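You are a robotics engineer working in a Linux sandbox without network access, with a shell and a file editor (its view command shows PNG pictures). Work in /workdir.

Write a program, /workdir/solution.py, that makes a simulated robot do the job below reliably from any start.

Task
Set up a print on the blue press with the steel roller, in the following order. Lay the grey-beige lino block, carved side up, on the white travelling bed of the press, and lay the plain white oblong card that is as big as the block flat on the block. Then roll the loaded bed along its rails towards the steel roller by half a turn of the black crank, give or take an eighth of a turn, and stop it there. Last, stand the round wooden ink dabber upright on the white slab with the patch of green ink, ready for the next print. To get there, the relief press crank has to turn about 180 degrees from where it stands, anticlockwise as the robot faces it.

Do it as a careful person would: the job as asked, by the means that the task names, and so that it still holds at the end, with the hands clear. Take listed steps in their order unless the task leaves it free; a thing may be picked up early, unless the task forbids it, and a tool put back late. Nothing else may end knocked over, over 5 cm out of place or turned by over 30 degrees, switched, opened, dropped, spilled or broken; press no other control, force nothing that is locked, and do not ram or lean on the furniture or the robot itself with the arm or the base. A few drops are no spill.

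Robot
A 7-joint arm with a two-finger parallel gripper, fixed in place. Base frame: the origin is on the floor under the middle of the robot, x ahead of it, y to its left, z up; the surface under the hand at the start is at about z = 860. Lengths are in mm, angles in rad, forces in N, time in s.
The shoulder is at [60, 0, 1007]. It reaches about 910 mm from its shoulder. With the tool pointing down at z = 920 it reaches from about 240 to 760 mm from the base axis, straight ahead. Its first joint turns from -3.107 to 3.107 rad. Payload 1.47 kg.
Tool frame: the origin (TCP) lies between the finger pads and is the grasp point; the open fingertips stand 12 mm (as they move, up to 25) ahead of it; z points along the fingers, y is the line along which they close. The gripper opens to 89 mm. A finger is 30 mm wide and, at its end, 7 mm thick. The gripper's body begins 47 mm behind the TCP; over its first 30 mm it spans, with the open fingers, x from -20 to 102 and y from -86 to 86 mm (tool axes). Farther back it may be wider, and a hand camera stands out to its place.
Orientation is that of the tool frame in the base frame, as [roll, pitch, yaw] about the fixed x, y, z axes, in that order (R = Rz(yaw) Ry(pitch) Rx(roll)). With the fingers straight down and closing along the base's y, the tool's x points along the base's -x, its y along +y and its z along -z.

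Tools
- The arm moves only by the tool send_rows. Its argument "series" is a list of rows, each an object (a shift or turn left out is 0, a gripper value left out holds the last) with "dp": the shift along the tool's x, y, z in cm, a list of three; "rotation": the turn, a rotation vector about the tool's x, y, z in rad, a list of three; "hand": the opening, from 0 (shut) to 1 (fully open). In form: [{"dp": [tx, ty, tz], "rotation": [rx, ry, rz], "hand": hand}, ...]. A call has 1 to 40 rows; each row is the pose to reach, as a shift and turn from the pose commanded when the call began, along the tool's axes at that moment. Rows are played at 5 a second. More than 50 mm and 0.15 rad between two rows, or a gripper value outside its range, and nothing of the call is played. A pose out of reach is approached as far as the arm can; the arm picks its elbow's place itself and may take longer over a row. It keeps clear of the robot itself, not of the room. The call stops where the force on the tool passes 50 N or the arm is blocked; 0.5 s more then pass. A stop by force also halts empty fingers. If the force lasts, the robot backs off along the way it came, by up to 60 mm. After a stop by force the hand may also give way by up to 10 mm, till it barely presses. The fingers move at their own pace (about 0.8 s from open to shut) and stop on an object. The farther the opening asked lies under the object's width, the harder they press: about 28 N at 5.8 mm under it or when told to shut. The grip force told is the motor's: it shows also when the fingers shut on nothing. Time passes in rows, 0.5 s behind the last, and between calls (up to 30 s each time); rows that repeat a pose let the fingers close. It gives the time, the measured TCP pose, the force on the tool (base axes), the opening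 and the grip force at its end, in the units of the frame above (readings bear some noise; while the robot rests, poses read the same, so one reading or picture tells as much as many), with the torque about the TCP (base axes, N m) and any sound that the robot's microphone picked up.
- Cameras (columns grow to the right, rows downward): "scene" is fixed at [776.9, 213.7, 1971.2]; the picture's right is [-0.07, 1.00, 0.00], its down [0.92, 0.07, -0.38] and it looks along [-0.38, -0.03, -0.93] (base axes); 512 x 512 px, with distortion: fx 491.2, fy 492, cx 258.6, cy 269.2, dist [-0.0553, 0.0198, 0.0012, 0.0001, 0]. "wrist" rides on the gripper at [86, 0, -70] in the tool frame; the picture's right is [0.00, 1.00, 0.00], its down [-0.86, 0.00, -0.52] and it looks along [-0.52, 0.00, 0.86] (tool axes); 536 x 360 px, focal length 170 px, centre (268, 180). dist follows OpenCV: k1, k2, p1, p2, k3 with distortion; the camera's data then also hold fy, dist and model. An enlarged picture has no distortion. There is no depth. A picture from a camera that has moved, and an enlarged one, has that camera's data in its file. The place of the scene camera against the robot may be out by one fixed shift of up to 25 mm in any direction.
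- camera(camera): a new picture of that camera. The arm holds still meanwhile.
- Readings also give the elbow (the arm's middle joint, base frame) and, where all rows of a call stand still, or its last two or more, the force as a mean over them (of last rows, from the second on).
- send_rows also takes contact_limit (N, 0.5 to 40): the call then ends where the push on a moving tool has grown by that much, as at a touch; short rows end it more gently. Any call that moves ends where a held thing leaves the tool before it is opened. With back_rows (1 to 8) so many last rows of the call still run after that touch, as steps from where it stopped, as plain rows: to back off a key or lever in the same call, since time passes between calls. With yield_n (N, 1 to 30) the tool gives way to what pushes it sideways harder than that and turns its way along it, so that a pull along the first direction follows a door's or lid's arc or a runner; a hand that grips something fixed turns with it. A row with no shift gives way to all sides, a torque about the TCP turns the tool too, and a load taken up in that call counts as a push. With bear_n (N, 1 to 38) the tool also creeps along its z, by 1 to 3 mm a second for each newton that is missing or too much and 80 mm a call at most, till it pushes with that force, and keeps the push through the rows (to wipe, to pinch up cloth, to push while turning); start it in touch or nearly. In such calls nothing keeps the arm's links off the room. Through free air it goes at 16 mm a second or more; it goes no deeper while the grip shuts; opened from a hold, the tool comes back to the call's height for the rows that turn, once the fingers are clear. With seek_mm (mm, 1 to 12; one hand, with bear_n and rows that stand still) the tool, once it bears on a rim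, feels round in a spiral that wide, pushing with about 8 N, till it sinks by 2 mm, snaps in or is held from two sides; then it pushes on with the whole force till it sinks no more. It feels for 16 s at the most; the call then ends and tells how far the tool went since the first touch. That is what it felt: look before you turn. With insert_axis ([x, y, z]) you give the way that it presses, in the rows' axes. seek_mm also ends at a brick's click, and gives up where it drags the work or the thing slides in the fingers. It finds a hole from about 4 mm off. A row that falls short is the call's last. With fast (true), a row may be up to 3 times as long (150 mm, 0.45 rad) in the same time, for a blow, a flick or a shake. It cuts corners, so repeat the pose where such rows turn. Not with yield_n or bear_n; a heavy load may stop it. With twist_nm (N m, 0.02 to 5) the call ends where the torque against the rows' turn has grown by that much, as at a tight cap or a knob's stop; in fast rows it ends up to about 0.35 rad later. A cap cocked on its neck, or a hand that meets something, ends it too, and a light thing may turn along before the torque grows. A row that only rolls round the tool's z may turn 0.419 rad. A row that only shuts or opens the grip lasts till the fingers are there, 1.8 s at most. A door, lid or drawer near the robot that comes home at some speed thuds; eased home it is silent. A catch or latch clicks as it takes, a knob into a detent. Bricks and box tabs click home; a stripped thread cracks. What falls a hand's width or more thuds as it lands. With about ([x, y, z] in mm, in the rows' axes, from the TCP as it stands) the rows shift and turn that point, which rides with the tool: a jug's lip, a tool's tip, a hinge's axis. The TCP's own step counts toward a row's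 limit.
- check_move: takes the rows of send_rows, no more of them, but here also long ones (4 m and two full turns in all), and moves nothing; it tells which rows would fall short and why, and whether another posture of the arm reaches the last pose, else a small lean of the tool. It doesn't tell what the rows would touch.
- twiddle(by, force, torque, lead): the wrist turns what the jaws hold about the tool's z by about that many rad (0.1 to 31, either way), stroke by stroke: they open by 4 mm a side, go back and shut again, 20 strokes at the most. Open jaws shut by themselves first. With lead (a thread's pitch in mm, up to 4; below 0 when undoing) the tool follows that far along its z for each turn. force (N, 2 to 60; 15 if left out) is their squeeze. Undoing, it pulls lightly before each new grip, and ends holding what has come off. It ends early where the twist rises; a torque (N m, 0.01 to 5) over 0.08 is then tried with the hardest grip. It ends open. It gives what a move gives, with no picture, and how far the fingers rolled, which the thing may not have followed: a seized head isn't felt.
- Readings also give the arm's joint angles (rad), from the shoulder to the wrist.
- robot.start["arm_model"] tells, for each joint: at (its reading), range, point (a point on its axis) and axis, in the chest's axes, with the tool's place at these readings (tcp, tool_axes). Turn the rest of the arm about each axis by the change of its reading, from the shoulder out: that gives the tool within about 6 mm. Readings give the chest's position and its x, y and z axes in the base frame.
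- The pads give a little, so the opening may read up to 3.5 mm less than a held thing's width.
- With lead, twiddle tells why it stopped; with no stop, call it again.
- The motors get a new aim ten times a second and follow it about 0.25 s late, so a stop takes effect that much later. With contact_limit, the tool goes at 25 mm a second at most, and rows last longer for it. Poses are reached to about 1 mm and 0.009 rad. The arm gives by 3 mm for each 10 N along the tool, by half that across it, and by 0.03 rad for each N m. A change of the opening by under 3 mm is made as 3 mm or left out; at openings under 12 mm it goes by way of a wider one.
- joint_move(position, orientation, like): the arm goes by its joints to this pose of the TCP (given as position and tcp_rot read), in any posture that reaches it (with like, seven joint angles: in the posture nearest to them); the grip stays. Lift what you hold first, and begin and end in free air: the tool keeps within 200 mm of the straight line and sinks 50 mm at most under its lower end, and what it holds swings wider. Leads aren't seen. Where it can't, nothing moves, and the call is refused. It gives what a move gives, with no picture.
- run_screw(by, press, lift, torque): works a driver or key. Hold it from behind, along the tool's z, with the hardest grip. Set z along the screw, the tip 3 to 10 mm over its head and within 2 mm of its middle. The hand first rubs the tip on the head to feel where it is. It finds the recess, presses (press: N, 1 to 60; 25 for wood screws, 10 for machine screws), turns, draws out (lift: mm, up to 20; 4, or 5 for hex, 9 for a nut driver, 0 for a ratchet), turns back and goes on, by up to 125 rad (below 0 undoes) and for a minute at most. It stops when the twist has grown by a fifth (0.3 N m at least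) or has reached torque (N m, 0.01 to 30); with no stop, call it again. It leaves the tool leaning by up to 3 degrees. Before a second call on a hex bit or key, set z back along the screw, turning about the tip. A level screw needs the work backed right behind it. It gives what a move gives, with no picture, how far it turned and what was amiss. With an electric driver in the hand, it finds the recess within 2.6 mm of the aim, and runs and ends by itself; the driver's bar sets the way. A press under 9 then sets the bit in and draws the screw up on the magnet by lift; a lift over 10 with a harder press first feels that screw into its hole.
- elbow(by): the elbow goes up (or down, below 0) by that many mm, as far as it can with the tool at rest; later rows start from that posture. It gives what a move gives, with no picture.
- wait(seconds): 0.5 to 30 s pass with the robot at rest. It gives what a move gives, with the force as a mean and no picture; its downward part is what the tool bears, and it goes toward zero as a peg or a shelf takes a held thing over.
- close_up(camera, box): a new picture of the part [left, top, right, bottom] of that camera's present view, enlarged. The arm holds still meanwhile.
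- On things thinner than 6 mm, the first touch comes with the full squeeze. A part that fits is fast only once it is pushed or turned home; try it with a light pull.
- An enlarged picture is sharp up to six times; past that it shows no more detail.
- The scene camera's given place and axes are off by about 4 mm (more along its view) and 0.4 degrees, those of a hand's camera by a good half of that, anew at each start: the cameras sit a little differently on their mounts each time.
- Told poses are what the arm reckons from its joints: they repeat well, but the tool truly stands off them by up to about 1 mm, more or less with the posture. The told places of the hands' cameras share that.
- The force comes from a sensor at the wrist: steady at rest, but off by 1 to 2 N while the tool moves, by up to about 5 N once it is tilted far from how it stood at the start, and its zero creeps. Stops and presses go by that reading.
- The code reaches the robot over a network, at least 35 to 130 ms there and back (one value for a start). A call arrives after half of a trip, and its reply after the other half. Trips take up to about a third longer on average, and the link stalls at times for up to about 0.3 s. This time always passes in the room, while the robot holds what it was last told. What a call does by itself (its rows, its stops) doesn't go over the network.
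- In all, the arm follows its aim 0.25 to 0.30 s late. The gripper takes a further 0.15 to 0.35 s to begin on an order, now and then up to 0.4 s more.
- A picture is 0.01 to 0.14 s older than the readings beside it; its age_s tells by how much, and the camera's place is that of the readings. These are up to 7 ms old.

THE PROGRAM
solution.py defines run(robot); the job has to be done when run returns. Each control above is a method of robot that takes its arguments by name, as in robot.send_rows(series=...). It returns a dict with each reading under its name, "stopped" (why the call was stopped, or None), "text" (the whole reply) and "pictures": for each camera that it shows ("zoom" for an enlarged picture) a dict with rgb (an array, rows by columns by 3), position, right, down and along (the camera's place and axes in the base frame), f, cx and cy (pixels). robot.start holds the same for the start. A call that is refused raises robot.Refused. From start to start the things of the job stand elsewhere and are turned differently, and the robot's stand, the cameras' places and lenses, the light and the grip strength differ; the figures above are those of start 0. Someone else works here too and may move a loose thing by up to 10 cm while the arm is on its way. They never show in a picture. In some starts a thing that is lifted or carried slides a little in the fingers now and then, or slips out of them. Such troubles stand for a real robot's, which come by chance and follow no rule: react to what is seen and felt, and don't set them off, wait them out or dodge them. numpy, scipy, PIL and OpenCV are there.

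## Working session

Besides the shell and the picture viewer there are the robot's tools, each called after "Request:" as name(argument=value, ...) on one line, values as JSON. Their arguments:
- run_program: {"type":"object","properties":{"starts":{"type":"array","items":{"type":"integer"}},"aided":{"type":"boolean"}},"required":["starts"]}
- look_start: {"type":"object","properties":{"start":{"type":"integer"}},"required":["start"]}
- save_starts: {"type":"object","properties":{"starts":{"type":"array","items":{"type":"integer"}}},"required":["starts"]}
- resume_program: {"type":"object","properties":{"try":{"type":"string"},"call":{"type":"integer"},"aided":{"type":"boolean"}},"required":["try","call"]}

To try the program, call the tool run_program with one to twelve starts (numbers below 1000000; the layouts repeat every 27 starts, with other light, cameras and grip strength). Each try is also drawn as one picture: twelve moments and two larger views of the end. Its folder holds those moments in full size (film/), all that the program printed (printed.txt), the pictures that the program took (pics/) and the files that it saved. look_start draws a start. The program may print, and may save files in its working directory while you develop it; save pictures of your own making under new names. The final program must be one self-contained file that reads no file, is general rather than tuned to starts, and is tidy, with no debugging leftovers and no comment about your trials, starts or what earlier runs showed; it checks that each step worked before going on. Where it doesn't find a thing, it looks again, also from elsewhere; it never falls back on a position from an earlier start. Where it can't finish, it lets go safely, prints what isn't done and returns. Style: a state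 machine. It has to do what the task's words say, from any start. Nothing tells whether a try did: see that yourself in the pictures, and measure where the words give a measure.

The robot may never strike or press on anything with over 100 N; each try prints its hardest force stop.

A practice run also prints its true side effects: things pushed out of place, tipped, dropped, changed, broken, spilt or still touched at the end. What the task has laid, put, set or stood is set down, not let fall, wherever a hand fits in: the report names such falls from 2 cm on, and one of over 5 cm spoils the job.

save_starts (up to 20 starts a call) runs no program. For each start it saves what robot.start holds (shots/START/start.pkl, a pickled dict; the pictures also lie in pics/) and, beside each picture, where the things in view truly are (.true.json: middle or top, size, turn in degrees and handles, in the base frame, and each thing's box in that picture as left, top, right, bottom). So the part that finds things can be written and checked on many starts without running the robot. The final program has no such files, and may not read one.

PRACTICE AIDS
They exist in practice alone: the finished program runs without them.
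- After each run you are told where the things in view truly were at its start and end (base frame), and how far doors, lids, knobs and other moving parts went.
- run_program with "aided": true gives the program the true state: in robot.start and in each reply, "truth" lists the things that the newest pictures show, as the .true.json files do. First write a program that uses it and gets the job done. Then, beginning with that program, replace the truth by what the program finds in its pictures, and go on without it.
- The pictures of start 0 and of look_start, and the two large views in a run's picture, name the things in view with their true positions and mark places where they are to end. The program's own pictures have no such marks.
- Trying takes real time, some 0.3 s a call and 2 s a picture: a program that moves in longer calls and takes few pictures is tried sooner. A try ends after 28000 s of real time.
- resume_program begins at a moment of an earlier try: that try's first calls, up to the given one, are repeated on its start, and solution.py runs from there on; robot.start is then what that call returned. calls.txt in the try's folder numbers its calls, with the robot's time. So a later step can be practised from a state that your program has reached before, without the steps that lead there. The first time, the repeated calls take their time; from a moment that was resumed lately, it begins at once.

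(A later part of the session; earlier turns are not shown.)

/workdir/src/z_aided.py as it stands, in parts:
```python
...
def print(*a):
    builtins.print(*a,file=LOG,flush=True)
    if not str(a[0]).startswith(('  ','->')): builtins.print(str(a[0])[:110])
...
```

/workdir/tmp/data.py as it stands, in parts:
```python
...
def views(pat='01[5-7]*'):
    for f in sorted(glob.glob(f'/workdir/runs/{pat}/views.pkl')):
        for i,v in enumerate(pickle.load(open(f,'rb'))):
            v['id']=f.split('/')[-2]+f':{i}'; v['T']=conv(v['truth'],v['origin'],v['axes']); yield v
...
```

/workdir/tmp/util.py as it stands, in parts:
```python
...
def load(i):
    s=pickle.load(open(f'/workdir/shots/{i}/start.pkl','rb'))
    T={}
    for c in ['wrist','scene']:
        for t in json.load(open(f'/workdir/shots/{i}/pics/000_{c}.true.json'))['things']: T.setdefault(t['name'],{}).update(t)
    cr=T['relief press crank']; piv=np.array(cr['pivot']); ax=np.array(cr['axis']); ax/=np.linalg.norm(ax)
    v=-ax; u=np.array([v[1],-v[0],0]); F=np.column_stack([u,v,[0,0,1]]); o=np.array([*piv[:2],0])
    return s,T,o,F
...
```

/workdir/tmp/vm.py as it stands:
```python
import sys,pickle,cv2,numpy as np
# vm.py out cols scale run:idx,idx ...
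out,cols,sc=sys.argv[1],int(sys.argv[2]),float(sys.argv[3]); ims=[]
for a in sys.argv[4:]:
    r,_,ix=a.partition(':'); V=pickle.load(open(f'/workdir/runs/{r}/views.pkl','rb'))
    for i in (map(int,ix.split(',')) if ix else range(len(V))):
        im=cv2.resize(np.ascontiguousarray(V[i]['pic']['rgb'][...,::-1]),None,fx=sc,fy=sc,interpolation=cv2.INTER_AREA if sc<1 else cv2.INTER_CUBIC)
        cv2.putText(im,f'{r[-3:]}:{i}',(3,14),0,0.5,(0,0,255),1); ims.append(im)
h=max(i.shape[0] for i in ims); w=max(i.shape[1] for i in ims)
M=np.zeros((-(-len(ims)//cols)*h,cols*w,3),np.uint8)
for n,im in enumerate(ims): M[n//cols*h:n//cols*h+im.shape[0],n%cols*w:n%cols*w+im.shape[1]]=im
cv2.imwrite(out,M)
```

Request:
resume_program(try="031_start2051", call=99, aided=true)

```text
start 2051: the program ran to its end; ended at 396 s after 147 calls; force stops 0; side effects: lino block tipped; print paper was dropped, not set down; picture: runs/046_start2051/film.png
truly, at the start (base frame, mm): lino block middle [464.0, -13.0, 863.0], turned -93.0 degrees; relief press bed top top [670.0, 253.0, 946.0], turned -90.0 degrees; printing card middle [380.0, 220.0, 860.0], turned -89.0 degrees; relief press crank middle [662.0, 90.0, 984.0], turned to 0.0 degrees (shut 0.0, open 667.0); ink dabber middle [494.0, 403.0, 907.0], turned -121.0 degrees; ink slab middle [374.0, -215.0, 864.0], turned -135.0 degrees; flower press screw middle [530.0, -440.0, 1033.0], turned to 0.0 degrees (shut 0.0, open 1440.0); cosmos blossom middle [370.0, -380.0, 862.0], turned 0.0 degrees
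truly, at the end (base frame, mm): lino block middle [493.0, 356.0, 863.0], turned -102.0 degrees; relief press bed top top [670.0, 253.0, 946.0], turned -90.0 degrees; printing card middle [451.0, 189.0, 860.0], turned -85.0 degrees; relief press crank middle [662.0, 90.0, 984.0], turned to 0.0 degrees (shut 0.0, open 667.0); ink dabber middle [501.0, 438.0, 909.0], turned -126.0 degrees; ink slab middle [374.0, -215.0, 864.0], turned -135.0 degrees; relief press bed middle [670.0, 253.0, 940.0], slid to 0.0 (shut 0.0, open 326.0); tenth drying rack leaf middle [693.0, 680.0, 1065.0], turned to -0.0 degrees (shut 0.0, open 40.0); poster painting middle [670.0, 680.0, 984.0], its own corners [[558.0, 799.0, 984.0], [583.0, 541.0, 983.0], [782.0, 561.0, 984.0], [757.0, 819.0, 983.0]], 100% lying open
truly, parts that move: relief press crank turns from 0 (shut) to 667 (open) degrees: 0 at the start, 0 to 0 on the way, 0 at the end; flower press screw turns from 0 (shut) to 1440 (open) degrees: 0 at the start, 0 to 0 on the way, 0 at the end; relief press bed slides from 0 (shut) to 326 (open) mm: 0 at the start, 0 to 0 on the way, 0 at the end; tenth drying rack leaf turns from 0 (shut) to 40 (open) degrees: -0 at the start, -0 to -0 on the way, -0 at the end; ninth drying rack leaf turns from 0 (shut) to 40 (open) degrees: -0 at the start, -0 to -0 on the way, -0 at the end; eighth drying rack leaf turns from 0 (shut) to 40 (open) degrees: -0 at the start, -0 to -0 on the way, -0 at the end; seventh drying rack leaf turns from 0 (shut) to 40 (open) degrees: -0 at the start, -0 to -0 on the way, -0 at the end; lino drawer slides from 0 (shut) to 416 (open) mm: 0 at the start, 0 to 0 on the way, 0 at the end
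lay_sheet: stopped in row 23: the held thing left the tool; the commanded pose is now the measured one
slide_sheet: no push brings the block to the edge
slide_sheet: no push brings the block to the edge
slide_sheet: no push brings the block to the edge
slide_sheet: no push brings the block to the edge
slide_sheet: no push brings the block to the edge
slide_sheet: no push brings the block to the edge
slide_sheet: no push brings the block to the edge
slide_sheet: no push brings the block to the edge
Not finished (too many tries): the block is not laid on the bed; the card is not laid on the block; the crank
```

```bash
cd /workdir; cut -c1-210 runs/046_start2051/log.txt | head -40; grep -c "" runs/046_start2051/calls.txt; python - <<'E'
import pickle
V=pickle.load(open('runs/046_start2051/views.pkl','rb')); print(len(V),[v['calls'][1:3] for v in V][:16])
E
python tmp/vm.py tmp/a.png 3 0.9 046_start2051:1,2,3,8,9,10
```

```text
  bench True block [-161.1 -281.7   -0.3] z860 err [ 1.2  0.2 -0.4] z861 t0 edge -379.0 | card [-134.7 -290.7   -1.5] z860 err [ 0.5 -2.8 -0.6] z860 t0
-> part_sheets (step 0, t=170)
   approach 25/216 q [ 0.4 -0.3 -0.   2.5  0.3  0.9  0.2]
   feel True 0.0
  bench True block [-228.  -280.2   -1.4] z860 err [ 1.3 -0.1 -0.5] z860 t1 edge -379.0 | card [-123.  -274.6   88.5] z860 err [ 16.3  13.3 -89.6] z860 t0
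-> slide_sheet (step 0, t=197)
   approach 18/60 q [ 0.7 -0.1  0.1  2.2 -0.4  0.7  1.1]
   feel True -0.1
  bench True block [-269.9 -364.4  -42.2] z860 err [ 0.2 -0.3 -0.2] z860 t1 edge -379.0
-> lay_sheet (step 0, t=226)
   approach 2/8 q [ 1.2  0.2  0.4  1.9 -0.7  1.7  0.9]
   grip 0 6.5 27.9
   move t=247 [-147.1 -113.3 1037. ] err [ -4.1 -67.9  -1.3] f [-3.2  1.2 -0.8] gap 11.5 stopped in row 23: the held thing left the tool; the command
lay_sheet: stopped in row 23: the held thing left the tool; the commanded pose is now the measured one
   feel True 161.6
   grip 44 43.6 0.3
  bench True block [-167.5 -197.9   -3.3] z860 err [ 0.9  0.1 -0.4] z860 t179 edge -378.9 | card [ -95.2 -219.2    5.1] z860 err [ 0.1 -0.3  0.1] z860 t0
-> part_sheets (step 0, t=264)
   approach 3/216 q [ 0.4 -0.2 -0.   2.4  0.2  0.9  0.3]
   feel True -0.1
  bench True block [-185.2 -194.2   -9.3] z860 err [ 0.2  0.8 -0.4] z860 t179 edge -378.8 | card [ -96.4 -219.4    5.2] z860 err [-0.  -0.5  0.1] z860 t0
-> part_sheets (step 0, t=289)
   approach 15/216 q [ 0.4 -0.1  0.   2.4  0.2  0.8  0.4]
   feel True 0.0
  bench True block [-203.1 -189.4  -11. ] z860 err [ 0.3  0.6 -0.1] z860 t179 edge -378.6 | card [ -97.5 -218.7    5.2] z860 err [-0.2  0.2  0.1] z860 t0
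-> part_sheets (step 0, t=313)
   approach 24/216 q [ 0.4 -0.1  0.   2.3  0.2  0.8 -2.7]
   feel True 0.0
  bench True block [-265.3 -176.8  -11.8] z860 err [1.1 0.3 0.1] z860 t180 edge -378.5
-> slide_sheet (step 0, t=344)
slide_sheet: no push brings the block to the edge
   grip 89 88.9 0.0
  bench True block [-265.9 -176.9  -11.8] z860 err [0.5 0.2 0.2] z860 t180 edge -378.4
-> slide_sheet (step 0, t=351)
slide_sheet: no push brings the block to the edge
   grip 89 88.9 0.0
  bench True block [-265.7 -176.9  -11.6] z860 err [0.7 0.2 0.4] z860 t180 edge -378.4
-> slide_sheet (step 0, t=358)
slide_sheet: no push brings the block to the edge
   grip 89 88.9 0.0
246
18 [['look', 'locate_on_bench'], ['look', 'locate_on_bench'], ['look', 'locate_on_bench'], ['has_moved', 'slide_sheet'], ['look', 'locate_on_bench'], ['has_moved', 'lay_sheet'], ['look', 'locate_on_bench'], ['look', 'locate_on_bench'], ['look', 'locate_on_bench'], ['look', 'locate_on_bench'], ['look', 'locate_on_bench'], ['look', 'locate_on_bench'], ['look', 'locate_on_bench'], ['look', 'locate_on_bench'], ['look', 'locate_on_bench'], ['look', 'locate_on_bench']]
```

View /workdir/tmp/a.png

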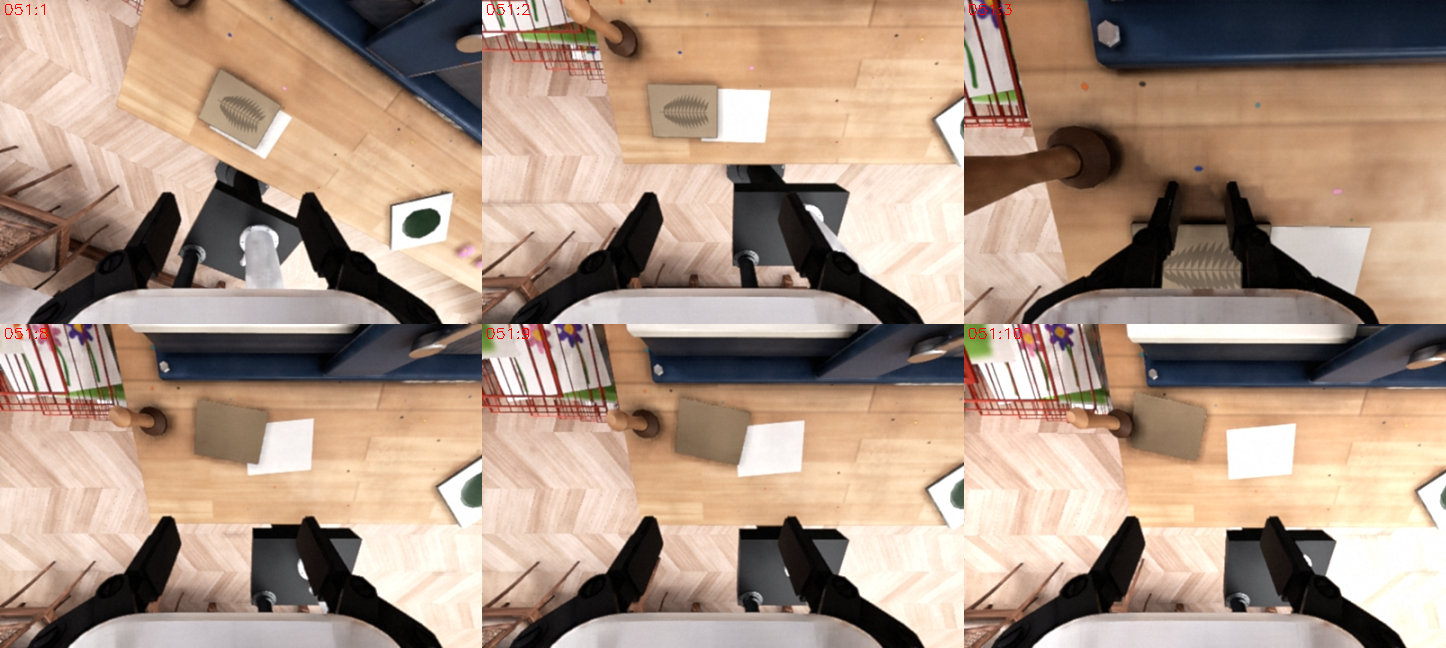

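```bash
cd /workdir; ls; ls tmp; wc -l src/*; cat tmp/build.sh
```

```text
pics
runs
shots
solution.py
src
start0
tmp
a.png
base.py
bench.py
bench0.py
build.sh
d_fit.py
data.py
dbg.py
e1.py
e2.py
e3.py
e4.py
ed.py
lay.py
m0.png
m1.png
m2.png
mc.py
mkres.py
mont.py
off.py
p1.py
p2.py
p3.py
rep.sh
rows.pkl
s19.png
s4.png
sim.py
sim1.txt
sim2.txt
sim3.txt
sim4.txt
sim5.txt
sim6.txt
sol_022.py
src_v1
src_v2
src_v3
src_v4
st.py
st2.py
t.py
t1.py
t2.py
t3.py
t4.py
t5.py
t6.py
t7.py
t8.py
t9.py
tp.py
util.py
v0.py
v1.py
v2.py
v3.py
v4.py
vis.py
vm.py
w0.png
z_cal.py
z_drop.py
z_probe.py
z_probe2.py
z_probe3.py
  260 src/a_head.py
  238 src/b_arm.py
  262 src/c_slide.py
  421 src/d_vision.py
  454 src/e_job.py
  142 src/f_look.py
    0 src/log.txt
   63 src/z_aided.py
 1840 total
#!/bin/bash
# build.sh aided|aidedv
cd /workdir/src
cat a_head.py b_arm.py c_slide.py d_vision.py e_job.py f_look.py z_aided.py > ../solution.py
[ "$1" = v ] && sed -i 's/^VERBOSE=False/VERBOSE=True/' ../solution.py
python -c "exec(open('../solution.py').read())"
```

```bash
cd /workdir; cat src/a_head.py src/b_arm.py
```

```text
"""Sets up a print: block on the bed, card on the block, half a turn of the crank, dabber on the ink.

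The block and the card are too wide and too thin to be picked off the bench, so each is slid part way
over the bench's front edge, pinched by its faces, and hinged down again where it belongs.

Everything is reckoned in the press's frame (mm, rad): the origin lies on the floor under the middle
of the roller, x runs along the rails to the right, y away from the robot and z up.
"""
from collections import Counter, namedtuple
from itertools import product

import cv2
import numpy as np
from scipy.interpolate import RegularGridInterpolator
from scipy.ndimage import gaussian_filter1d
from scipy.spatial.transform import Rotation

rad = np.radians
UP = np.array([0.0, 0.0, 1.0])
QUARTER = np.pi / 2

# The press and the things of the job.
BENCH_Z, BENCH_LEFT = 860.0, -360.0
BED_Z = 946.0
BED_HALF = np.array([120.0, 90.0])
BED_X = -163.0                # middle of the bed while the crank points up
BED_TRAVEL = 28.0             # mm for each rad of the crank
CRANK_Z, CRANK_RADIUS = 980.0, 85.0
HANDLE_Y, HANDLE_RADIUS = (-175.0, -123.0), 12.0
SHEET_HALF = np.array([60.0, 45.0])
THICKNESS = {"block": 6.0, "card": 0.7}
SLAB_HALF, SLAB_THICKNESS = np.array([65.0, 60.0]), 8.0
DABBER_RADIUS, DABBER_HEIGHT = 22.0, 95.0

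# The hand.
FULL_GAP = 89.0
CAMERA = np.array([86.0, 0.0, -70.0])
SIGHT = np.array([-0.225, 0.0, 0.974])       # a line of sight from the camera that clears the fingers well
CHAMFER = rad(33)             # of a fingertip's back
WRIST_LENGTH = 247.0
TRAVEL_Z = 1140.0             # the arm changes its posture at this height

Way = namedtuple("Way", "p R gap")      # a pose of the tool and the opening of the fingers


class Trouble(Exception):
    """A step went amiss; the job looks again and goes on."""


class GiveUp(Exception):
    """The job can't be finished."""


# ---------------------------------------------------------------- geometry

def heading(angle):
    """Level unit vector(s) at that angle from the x axis."""
    angle = np.asarray(angle, float)
    return np.stack([np.cos(angle), np.sin(angle), np.zeros_like(angle)], -1)


def yawed(angle):
    """Rotation matrix (or matrices) about the vertical."""
    x = heading(angle)
    return np.stack([x, np.cross(UP, x), np.broadcast_to(UP, x.shape)], -1)


def wrap(angle, period=2 * np.pi):
    return (angle + period / 2) % period - period / 2


def apart(a, b):
    """The level distance between two places."""
    return np.hypot(a[0] - b[0], a[1] - b[1])


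def at_height(point, z):
    return np.array([point[0], point[1], z], float)


def leaning(course, lean):
    """The turn that swings fingers which point down towards `course`."""
    return Rotation.from_rotvec(lean * heading(course - QUARTER)).as_matrix()


def upright(yaw, lean=0.0):
    """Fingers down and side by side; the camera faces `yaw` and the fingers lean that way."""
    return leaning(yaw, lean) @ yawed(yaw) @ np.diag([1.0, -1.0, -1.0])


def flatwise(yaw, dip, camera_side):
    """One finger over the other, pointing along `yaw` and `dip` below level; camera left (1) or right (-1)."""
    z = np.array([np.cos(dip), 0.0, -np.sin(dip)])
    x = np.array([0.0, camera_side, 0.0])
    return yawed(yaw) @ np.column_stack([x, np.cross(z, x), z])


def shifted(way, by):
    return way._replace(p=way.p + by)


def subdivide(paths, step, turn):
    """Cuts paths of equally many ways into short steps: positions, orientations and gaps, each [path, step]."""
    p, R, gap = (np.array([[way[k] for way in path] for path in paths], float) for k in range(3))
    out = [(p[:, 0], R[:, 0], gap[:, 0])]
    for i in range(p.shape[1] - 1):
        shift = p[:, i + 1] - p[:, i]
        twist = Rotation.from_matrix(R[:, i].transpose(0, 2, 1) @ R[:, i + 1]).as_rotvec()
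        need = max(np.linalg.norm(shift, axis=1).max() / step, np.linalg.norm(twist, axis=1).max() / turn)
        count = max(1, int(np.ceil(need)))
        for t in np.arange(1, count + 1) / count:
            out.append((p[:, i] + t * shift, R[:, i] @ Rotation.from_rotvec(t * twist).as_matrix(),
                        gap[:, i] + t * (gap[:, i + 1] - gap[:, i])))
    return tuple(np.stack(column, 1) for column in zip(*out))


def placed(points, p, R):
    """Points given in the tool's frame [..., n, 3], with the tool at the poses p, R."""
    return points @ np.swapaxes(R, -1, -2) + p[..., None, :]


def outline(pose, half, z):
    """Corners (the first four) and further rim points of rectangles at pose[..., (x, y, yaw)]."""
    rim = np.array([(1, 1), (-1, 1), (-1, -1), (1, -1), (1, 0), (-1, 0),
                    (0.33, 1), (-0.33, 1), (0.33, -1), (-0.33, -1)]) * half
    pose = np.asarray(pose, float)
    middle = np.concatenate([pose[..., :2], np.full(pose.shape[:-1] + (1,), z)], -1)
    return placed(np.pad(rim, ((0, 0), (0, 1))), middle, yawed(pose[..., 2]))


def handle_point(angle, y):
    """Axis of the crank's handle; the angle runs anticlockwise from the top, as the robot faces it."""
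    angle, y = np.broadcast_arrays(angle, y)
    return np.stack([-CRANK_RADIUS * np.sin(angle), y, CRANK_Z + CRANK_RADIUS * np.cos(angle)], -1)


def shortfall(value, wanted, least=0.0):
    """A cost: 0 from `wanted` up, 1 at `least`, and endless below that."""
    return np.where(value < least, np.inf, (np.maximum(wanted - value, 0) / (wanted - least)) ** 2)


# ---------------------------------------------------------------- shapes of the hand and the room

def knuckle_angle(gap):
    return np.arcsin((gap / 2 - 9) / 55)


def tip_length(gap):
    """How far the fingertips stand ahead of the TCP."""
    return 55 * np.cos(knuckle_angle(gap)) - 29.9


def hand_spheres(gap):
    """Centres [..., n, 3] and radii of spheres that fill the hand, bar the very fingertips."""
    gap = np.asarray(gap, float)
    tip, swing = tip_length(gap), knuckle_angle(gap) + rad(27)
    spheres = [(0, 0, -150, 42), (0, 0, -195, 42), (0, 0, -240, 48),
               (-42, 0, -101, 24), (55, 0, -100, 22), (86, 0, -78, 27)]
    for side in (-1, 1):
        spheres += [(0, side * 27, -72, 27), (0, side * 18, -110, 36),
                    (0, side * (23 + 55 * np.sin(swing)), 55 * np.cos(swing) - 97, 14)]
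        spheres += [(x, side * (gap / 2 + 5), tip - back, 9) for x in (-8, 8) for back in (22, 38)]
    centres = np.stack([np.stack(np.broadcast_arrays(x, y, z, gap)[:3], -1) for x, y, z, _ in spheres], -2)
    return centres, np.array([sphere[3] for sphere in spheres], float)


def fingertips(gap):
    """Points that fill the last centimetres of both fingers."""
    return np.array([(x, side * (gap / 2 + part * np.interp(back, (0, 10), (6, 13))), tip_length(gap) - back)
                     for x in np.linspace(-16, 16, 17) for side in (-1, 1)
                     for part in np.linspace(0, 1, 4) for back in np.arange(0, 16, 1.0)])


def pushing_offset(R, gap, ahead, height):
    """From the spot on the ground under the edge that the fingers push along `ahead`, to the TCP.

    The fingers just touch the ground, and the pushed edge reaches up to `height`."""
    points = fingertips(gap) @ R.T
    ground = points[:, 2].min()
    low = points[points[:, 2] <= ground + height]
    front = low[low @ ahead > (low @ ahead).max() - 0.5]
    return -at_height(front.mean(0), ground)


def box(xs, ys, zs):
    """An upright box as (middle, half sizes, yaw)."""
    ends = np.array([xs, ys, zs], float)
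    return ends.mean(1), np.abs(ends[:, 1] - ends[:, 0]) / 2, 0.0


def standing(pose, half, z, height):
    """The box round a thing that rests at the height z; it reaches well down into what bears the thing."""
    return at_height(pose, z + height / 2 - 50), np.array([*half, height / 2 + 50]), pose[2]


def bench(edge):
    """The bench, whose front is at y = `edge`."""
    return box((BENCH_LEFT, 2000), (edge, 190), (0, BENCH_Z))


def crank_boxes(angle):
    x, _, z = handle_point(angle, 0.0)
    reach = HANDLE_RADIUS + 2
    return [box((x - reach, x + reach), (HANDLE_Y[0] - 2, -112), (z - reach, z + reach)),
            box((min(x, 0) - 12, max(x, 0) + 12), (-126, -112), (min(z, CRANK_Z) - 12, max(z, CRANK_Z) + 12))]


def furniture(edge):
    """The press without its crank, and what stands round it."""
    return [box((BENCH_LEFT, 2000), (edge - 30, 190), (0, BENCH_Z - 55)),   # drawers and their handles
            box((-2000, 2000), (158, 600), (0, 1040)),                      # upstand
            box((-2000, 2000), (175, 600), (0, 2500)),                      # wall
            box((-2000, 2000), (20, 600), (1310, 2500)),                    # shelf
            box((-2000, -385), (-170, 600), (0, 1100)),                     # drying rack
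            box((-2000, -370), (80, 600), (0, 1500)),
            box((440, 2000), (-215, 600), (0, 1150)),                       # things farther along the bench
            box((450, 2000), (edge, 600), (0, BENCH_Z + 20)),
            box((-292, 297), (-118, 118), (0, BENCH_Z + 13)),               # foot of the press
            box((-285, 290), (-91, 91), (0, BED_Z)),                        # rails and bed
            box((-30, 30), (-100, 100), (0, 1012)),                         # roller
            box((-50, 50), (-114, -92), (0, 1054)),                         # side frames
            box((-50, 50), (92, 114), (0, 1054))]


def clearance(boxes, points):
    """Distance from each point to the nearest box; below 0 inside one."""
    x, y, z = np.moveaxis(np.asarray(points, np.float32), -1, 0).copy()
    best = np.full(x.shape, 1000, np.float32)
    for middle, half, yaw in boxes:
        (mx, my, mz), (hx, hy, hz) = middle.tolist(), half.tolist()
        a, b = x - mx, y - my
        if yaw:
            cos, sin = float(np.cos(yaw)), float(np.sin(yaw))
            a, b = cos * a + sin * b, cos * b - sin * a
        a, b, c = np.abs(a) - hx, np.abs(b) - hy, np.abs(z - mz) - hz
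        outside = np.sqrt(np.maximum(a, 0) ** 2 + np.maximum(b, 0) ** 2 + np.maximum(c, 0) ** 2)
        best = np.minimum(best, outside + np.minimum(np.maximum(np.maximum(a, b), c), 0))
    return best


def hand_room(boxes, p, R, gap):
    """The distance of the hand, at each of the poses, from the nearest box."""
    centres, radii = hand_spheres(gap)
    return (clearance(boxes, placed(centres, p, R)) - radii).min(-1)


def hand_cost(boxes, p, R, gap, least=2.0):
    """The cost of the hand's nearness to the boxes along the poses [..., step]; endless where it would meet one."""
    centres, radii = hand_spheres(gap)
    points = placed(centres, p, R).astype(np.float32)
    return sum(shortfall((clearance([one], points) - radii).min((-1, -2)), 18.0, least) for one in boxes)


def rod_distance(points, a, b):
    """Distance of points [..., n, 3] from the segment a to b."""
    a, span = a[..., None, :], (b - a)[..., None, :]
    t = np.clip(((points - a) * span).sum(-1) / (span * span).sum(-1), 0, 1)
    return np.linalg.norm(points - a - t[..., None] * span, axis=-1)


# ---------------------------------------------------------------- the arm

class Kinematics:
    """The arm's model, for many postures at once; `origin` and `axes` place the working frame in the base frame."""

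    def __init__(self, start, origin, axes):
        model = start["arm_model"]
        chest = axes.T @ np.array(start["chest axes"]).T
        offset = axes.T @ (np.array(start["chest position"]) - origin)
        self.at = np.array(model["at"])
        self.low, self.high = np.array(model["range"]).T
        self.points = np.array(model["point"]) @ chest.T + offset
        self.axes = np.array(model["axis"]) @ chest.T
        self.axes /= np.linalg.norm(self.axes, axis=1, keepdims=True)
        self.tcp = chest @ model["tcp"] + offset
        self.tool = chest @ np.array(model["tool_axes"]).T
        self.shoulder = self.points[0]
        self.forward = np.arctan2(chest[1, 0], chest[0, 0])
        self.pole = axes.T @ (np.array([-108.0, 163.0, 0.0]) - origin)      # it carries the scene camera

    def chain(self, q):
        """For postures q[n, 7]: a point on each joint's axis, the axes, and the tool's pose."""
        R, t = np.tile(np.eye(3), (len(q), 1, 1)), np.zeros((len(q), 3))
        points, axes = [], []
        for j in range(7):
            points.append(R @ self.points[j] + t)
            axes.append(R @ self.axes[j])
            R = R @ Rotation.from_rotvec(np.outer(q[:, j] - self.at[j], self.axes[j])).as_matrix()
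            t = points[j] - R @ self.points[j]
        return np.stack(points, 1), np.stack(axes, 1), R @ self.tcp + t, R @ self.tool

    def solve(self, q, p, R, rounds):
        """Takes the postures to the poses by the least change; gives them and what they miss by (mm)."""
        lever = 300.0
        for remaining in range(rounds, -1, -1):
            points, axes, tcp, tool = self.chain(q)
            miss = np.hstack([(p - tcp) / lever, Rotation.from_matrix(R @ tool.transpose(0, 2, 1)).as_rotvec()])
            if not remaining:
                return q, np.linalg.norm(miss, axis=1) * lever
            Jt = np.concatenate([np.cross(axes, tcp[:, None] - points) / lever, axes], 2)
            dq = (Jt @ np.linalg.solve(Jt.transpose(0, 2, 1) @ Jt + 2e-3 * np.eye(6), miss[..., None]))[..., 0]
            q = np.clip(q + dq / np.maximum(1, 2 * np.abs(dq).max(1, keepdims=True)), self.low, self.high)

    def guesses(self, p, R):
        """Elbow-up postures [pose, guess, 7] from which to solve for the poses."""
        reach = p - WRIST_LENGTH * R[:, :, 2] - self.shoulder
        bearing = wrap(np.arctan2(reach[:, 1], reach[:, 0]) - self.forward)
        shapes = np.array([(-swivel, 0.1, swivel, 1.2, 0.0, 1.2, roll)
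                           for swivel in (-0.6, 0.0, 0.6) for roll in (-1.8, 1.8)])
        return shapes + bearing[:, None, None] * np.eye(7)[0]

    def room_to_move(self, boxes, q):
        """How far the links stay from the boxes, and the wrist and hand from the rest of the robot."""
        points, axes, tcp, tool = self.chain(q)
        upper, elbow, wrist = points[:, 2], points[:, 3], points[:, 4]
        links = np.stack([wrist - back * axes[:, 4] for back in (0, 90, 180, 270)] + [elbow, upper], 1)
        centres, radii = hand_spheres(FULL_GAP / 2)
        hand = np.concatenate([placed(centres, tcp, tool), wrist[:, None]], 1)
        radii = np.append(radii, 50)
        foot, mast = at_height(self.shoulder, 0), at_height(self.pole, 2000)
        return np.min([clearance(boxes, links).min(1) - 60,
                       (rod_distance(hand, foot, self.shoulder) - radii).min(1) - 70,
                       (rod_distance(hand, self.shoulder, upper) - radii).min(1) - 55,
                       (rod_distance(hand, self.pole, mast) - radii).min(1) - 30,
                       rod_distance(links, self.pole, mast).min(1) - 90], 0)

    def follow(self, boxes, q, p, R):
        """The cost of following the poses p, R [n, step] from the postures q; endless where it fails."""
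        worst, margin, room, jerk = np.zeros(len(q)), np.full(len(q), np.inf), np.full(len(q), np.inf), 0.0
        for i in range(p.shape[1]):
            before = q
            q, miss = self.solve(q, p[:, i], R[:, i], 3)
            worst = np.maximum(worst, miss)
            jerk = np.maximum(jerk, np.abs(q - before).max(1))
            margin = np.minimum(margin, np.minimum(q - self.low, self.high - q).min(1))
            room = np.minimum(room, self.room_to_move(boxes, q))
        return (shortfall(-worst, -0.2, -1.5) + 2 * shortfall(margin, 0.5, 0.05) + 3 * shortfall(room, 50)
                + shortfall(-jerk, -0.3, -0.8))

    def swings_are_clear(self, boxes, q_from, q_to):
        """Whether the joints can go straight between the postures [n, 7], without straying or coming too near."""
        q = np.linspace(*np.broadcast_arrays(q_from, q_to), 24)
        _, _, tcp, tool = self.chain(q.reshape(-1, 7))
        room = np.minimum(self.room_to_move(boxes, q.reshape(-1, 7)), hand_room(boxes, tcp, tool, FULL_GAP) - 15)
        room, tcp = room.reshape(len(q), -1), tcp.reshape(len(q), -1, 3).swapaxes(0, 1)
        stray = rod_distance(tcp, tcp[:, 0], tcp[:, -1] + 1e-3).max(1)
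        sink = np.minimum(tcp[:, 0, 2], tcp[:, -1, 2]) - tcp[..., 2].min(1)
        return (room.min(0) > np.minimum(np.minimum(room[0], room[-1]) - 5, 0)) & (stray < 170) & (sink < 40)


class Arm:
    """Moves the robot, in the working frame."""

    def __init__(self, robot):
        self.robot, self.reply, self.gap = robot, robot.start, FULL_GAP
        self.camera_error = np.zeros(6)        # the shift and turn of the hand's camera from its told place
        self.set_frame(np.zeros(3), np.eye(3))

    def set_frame(self, origin, axes):
        self.origin, self.axes = origin, axes
        self.model = Kinematics(self.robot.start, origin, axes)

    def move_frame(self, pose):
        self.set_frame(self.origin + self.axes @ at_height(pose, 0), self.axes @ yawed(pose[2]))

    @property
    def here(self):
        R = Rotation.from_euler("xyz", self.reply["tcp_rot"]).as_matrix()
        return Way(self.axes.T @ (np.array(self.reply["position"]) - self.origin), self.axes.T @ R, self.gap)

    @property
    def posture(self):
        return np.array(self.reply["joint angles"])

    @property
    def holding(self):
        return self.gap == 0 and self.reply["finger_gap"] > 0.3

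    def overhead(self, way):
        """The pose from which `way` is approached: high, nearly upright, in front of the shelf, well in reach."""
        axis, excess = np.cross(UP, way.R[:, 2]), max(np.arccos(np.clip(-way.R[2, 2], -1, 1)) - rad(25), 0.0)
        R = Rotation.from_rotvec(excess * axis / max(np.linalg.norm(axis), 1e-6)).as_matrix() @ way.R
        p = np.array([way.p[0], np.clip(way.p[1], -340.0, -190.0), np.clip(way.p[2], TRAVEL_Z, TRAVEL_Z + 100)])
        reach = p - WRIST_LENGTH * R[:, 2] - self.model.shoulder
        beyond = np.hypot(*reach[:2]) / np.sqrt(630.0 ** 2 - reach[2] ** 2)
        return Way(p - at_height(reach, 0) * max(1 - 1 / beyond, 0), R, way.gap)

    def rows(self, ways):
        p0, R0, _ = self.here
        return [{"dp": (R0.T @ (p - p0) / 10).tolist(),
                 "rotation": Rotation.from_matrix(R0.T @ R).as_rotvec().tolist(),
                 "hand": float(np.clip(gap / FULL_GAP, 0, 1))} for p, R, gap in ways]

    def try_move(self, ways, step=30.0, turn=0.12, slack=8.0, **options):
        """Goes through the ways. Gives None on arrival, else why it stopped."""
        steps = [Way(*way) for way in zip(*(part[0, 1:] for part in subdivide([[self.here, *ways]], step, turn)))]
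        while steps:
            batch, steps = steps[:38], steps[38:]
            self.reply = self.robot.send_rows(series=self.rows(batch + batch[-1:] * 2), **options)
            self.gap = batch[-1].gap
            if self.reply["stopped"]:
                if batch[0].gap != batch[-1].gap:
                    self.gap = self.reply["finger_gap"]
                return self.reply["stopped"]
            if "out of reach" in self.reply["text"] or np.linalg.norm(self.here.p - batch[-1].p) > slack:
                return "the arm fell short"
        return None

    def move(self, ways, **options):
        stopped = self.try_move(ways, **options)
        if stopped:
            raise Trouble(stopped)

    def grip(self, gap):
        self.reply = self.robot.send_rows(series=[{"hand": gap / FULL_GAP}] * 3)
        self.gap = gap

    def feel_down(self, expected, beyond, force):
        """Sinks until it touches, at most `beyond` under the expected height of the TCP; tells whether it did."""
        while True:
            start = self.here
            stopped = self.try_move([start._replace(p=at_height(start.p, expected - beyond))],
                                    step=2.0, contact_limit=force)
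            if stopped and "changed" not in stopped:
                raise Trouble(stopped)
            z = self.here.p[2]
            if not stopped or z < expected + 2.5 or z > start.p[2] - 1.5:      # an early touch is felt twice
                return bool(stopped)

    def scrape(self, ways, free_force):
        """Goes along the ways bearing lightly on the surface; `free_force` is the reading in free air."""
        press = {"bear_n": float(max(1.0, free_force + 2.5)), "insert_axis": (-self.here.R[2]).tolist()}
        self.move([self.here], **press)
        level = (self.here.p - ways[0].p)[2] * UP
        self.move([shifted(way, level) for way in ways[1:]], step=8.0, turn=0.08, **press)

    def swing(self, way, posture):
        """Goes to the pose by the joints; tells whether it got there."""
        try:
            self.reply = self.robot.joint_move(
                position=(self.axes @ way.p + self.origin).tolist(),
                orientation=Rotation.from_matrix(self.axes @ way.R).as_euler("xyz").tolist(), like=posture.tolist())
        except self.robot.Refused:
            return False
        if self.reply["stopped"]:
            raise Trouble(self.reply["stopped"])
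        return np.linalg.norm(self.here.p - way.p) < 10

    def swing_round(self, boxes, way, posture):
        """Like swing, but by way of a further posture where the direct way isn't free."""
        model = self.model
        if model.swings_are_clear(boxes, self.posture[None], posture)[0] and self.swing(way, posture):
            return True
        scatter = np.random.default_rng(0).normal(size=(300, 7)) * (0.5, 0.5, 0.3, 0.5, 0.5, 0.5, 0.6)
        vias = np.clip((self.posture + posture) / 2 + scatter, model.low + 0.2, model.high - 0.2)
        room = model.room_to_move(boxes, vias)
        clear = model.swings_are_clear(boxes, self.posture, vias) & model.swings_are_clear(boxes, vias, posture)
        _, _, tcp, tool = model.chain(vias)
        clear &= (room > 20) & (hand_room(boxes, tcp, tool, FULL_GAP) > 50) & (tcp[:, 1] < -150)
        for k in sorted(np.flatnonzero(clear), key=lambda k: np.abs(scatter[k]).sum() - min(room[k], 100) / 40)[:3]:
            if self.swing(Way(tcp[k], tool[k], self.gap), vias[k]):
                return model.swings_are_clear(boxes, self.posture[None], posture)[0] and self.swing(way, posture)
        return False

    def rank(self, boxes, paths, costs, most=60):
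        """How the arm can follow the paths from overhead and back, best first: (cost, index, first posture)."""
        paths = [[self.overhead(path[0]), *path, self.overhead(path[-1])] for path in paths]
        p, R, gap = subdivide(paths, 20.0, 0.2)
        costs = np.asarray(costs, float) + 2 * hand_cost(boxes, p, R, gap)
        free = [i for i in np.argsort(costs)[:most] if np.isfinite(costs[i])]
        if not free:
            return []
        p, R, _ = subdivide([paths[i] for i in free], 45.0, 0.25)
        guesses = self.model.guesses(p[:, 0], R[:, 0])
        owner = np.repeat(np.arange(len(free)), guesses.shape[1])
        q, miss = self.model.solve(guesses.reshape(-1, 7), p[owner, 0], R[owner, 0], 30)
        q, owner = q[miss < 1], owner[miss < 1]
        if not len(q):
            return []
        index = np.array(free)[owner]
        total = (costs[index] + self.model.follow(boxes, q, p[owner], R[owner])
                 + 0.05 * np.abs(q - self.posture).sum(1) + 0.15 * np.abs(q[:, [2, 4]]).sum(1) + (q[:, 5] < 0))
        return [(total[k], index[k], q[k]) for k in np.argsort(total) if np.isfinite(total[k])]

    def approach(self, boxes, paths, costs):
        """Goes to the start of the best path that the arm can follow. Gives its index, or None."""
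        for _, index, posture in self.rank(boxes, paths, costs)[:8]:
            path, above = paths[index], self.overhead(paths[index][0])
            if not self.swing_round(boxes, above, posture):
                continue
            p, R, _ = subdivide([[above, *path]], 45.0, 0.25)
            if (np.isfinite(self.model.follow(boxes, self.posture[None], p, R)[0])
                    and "every row is in reach" in self.robot.check_move(series=self.rows(path))["text"]):
                self.move(path[:1])
                return index
        return None
```

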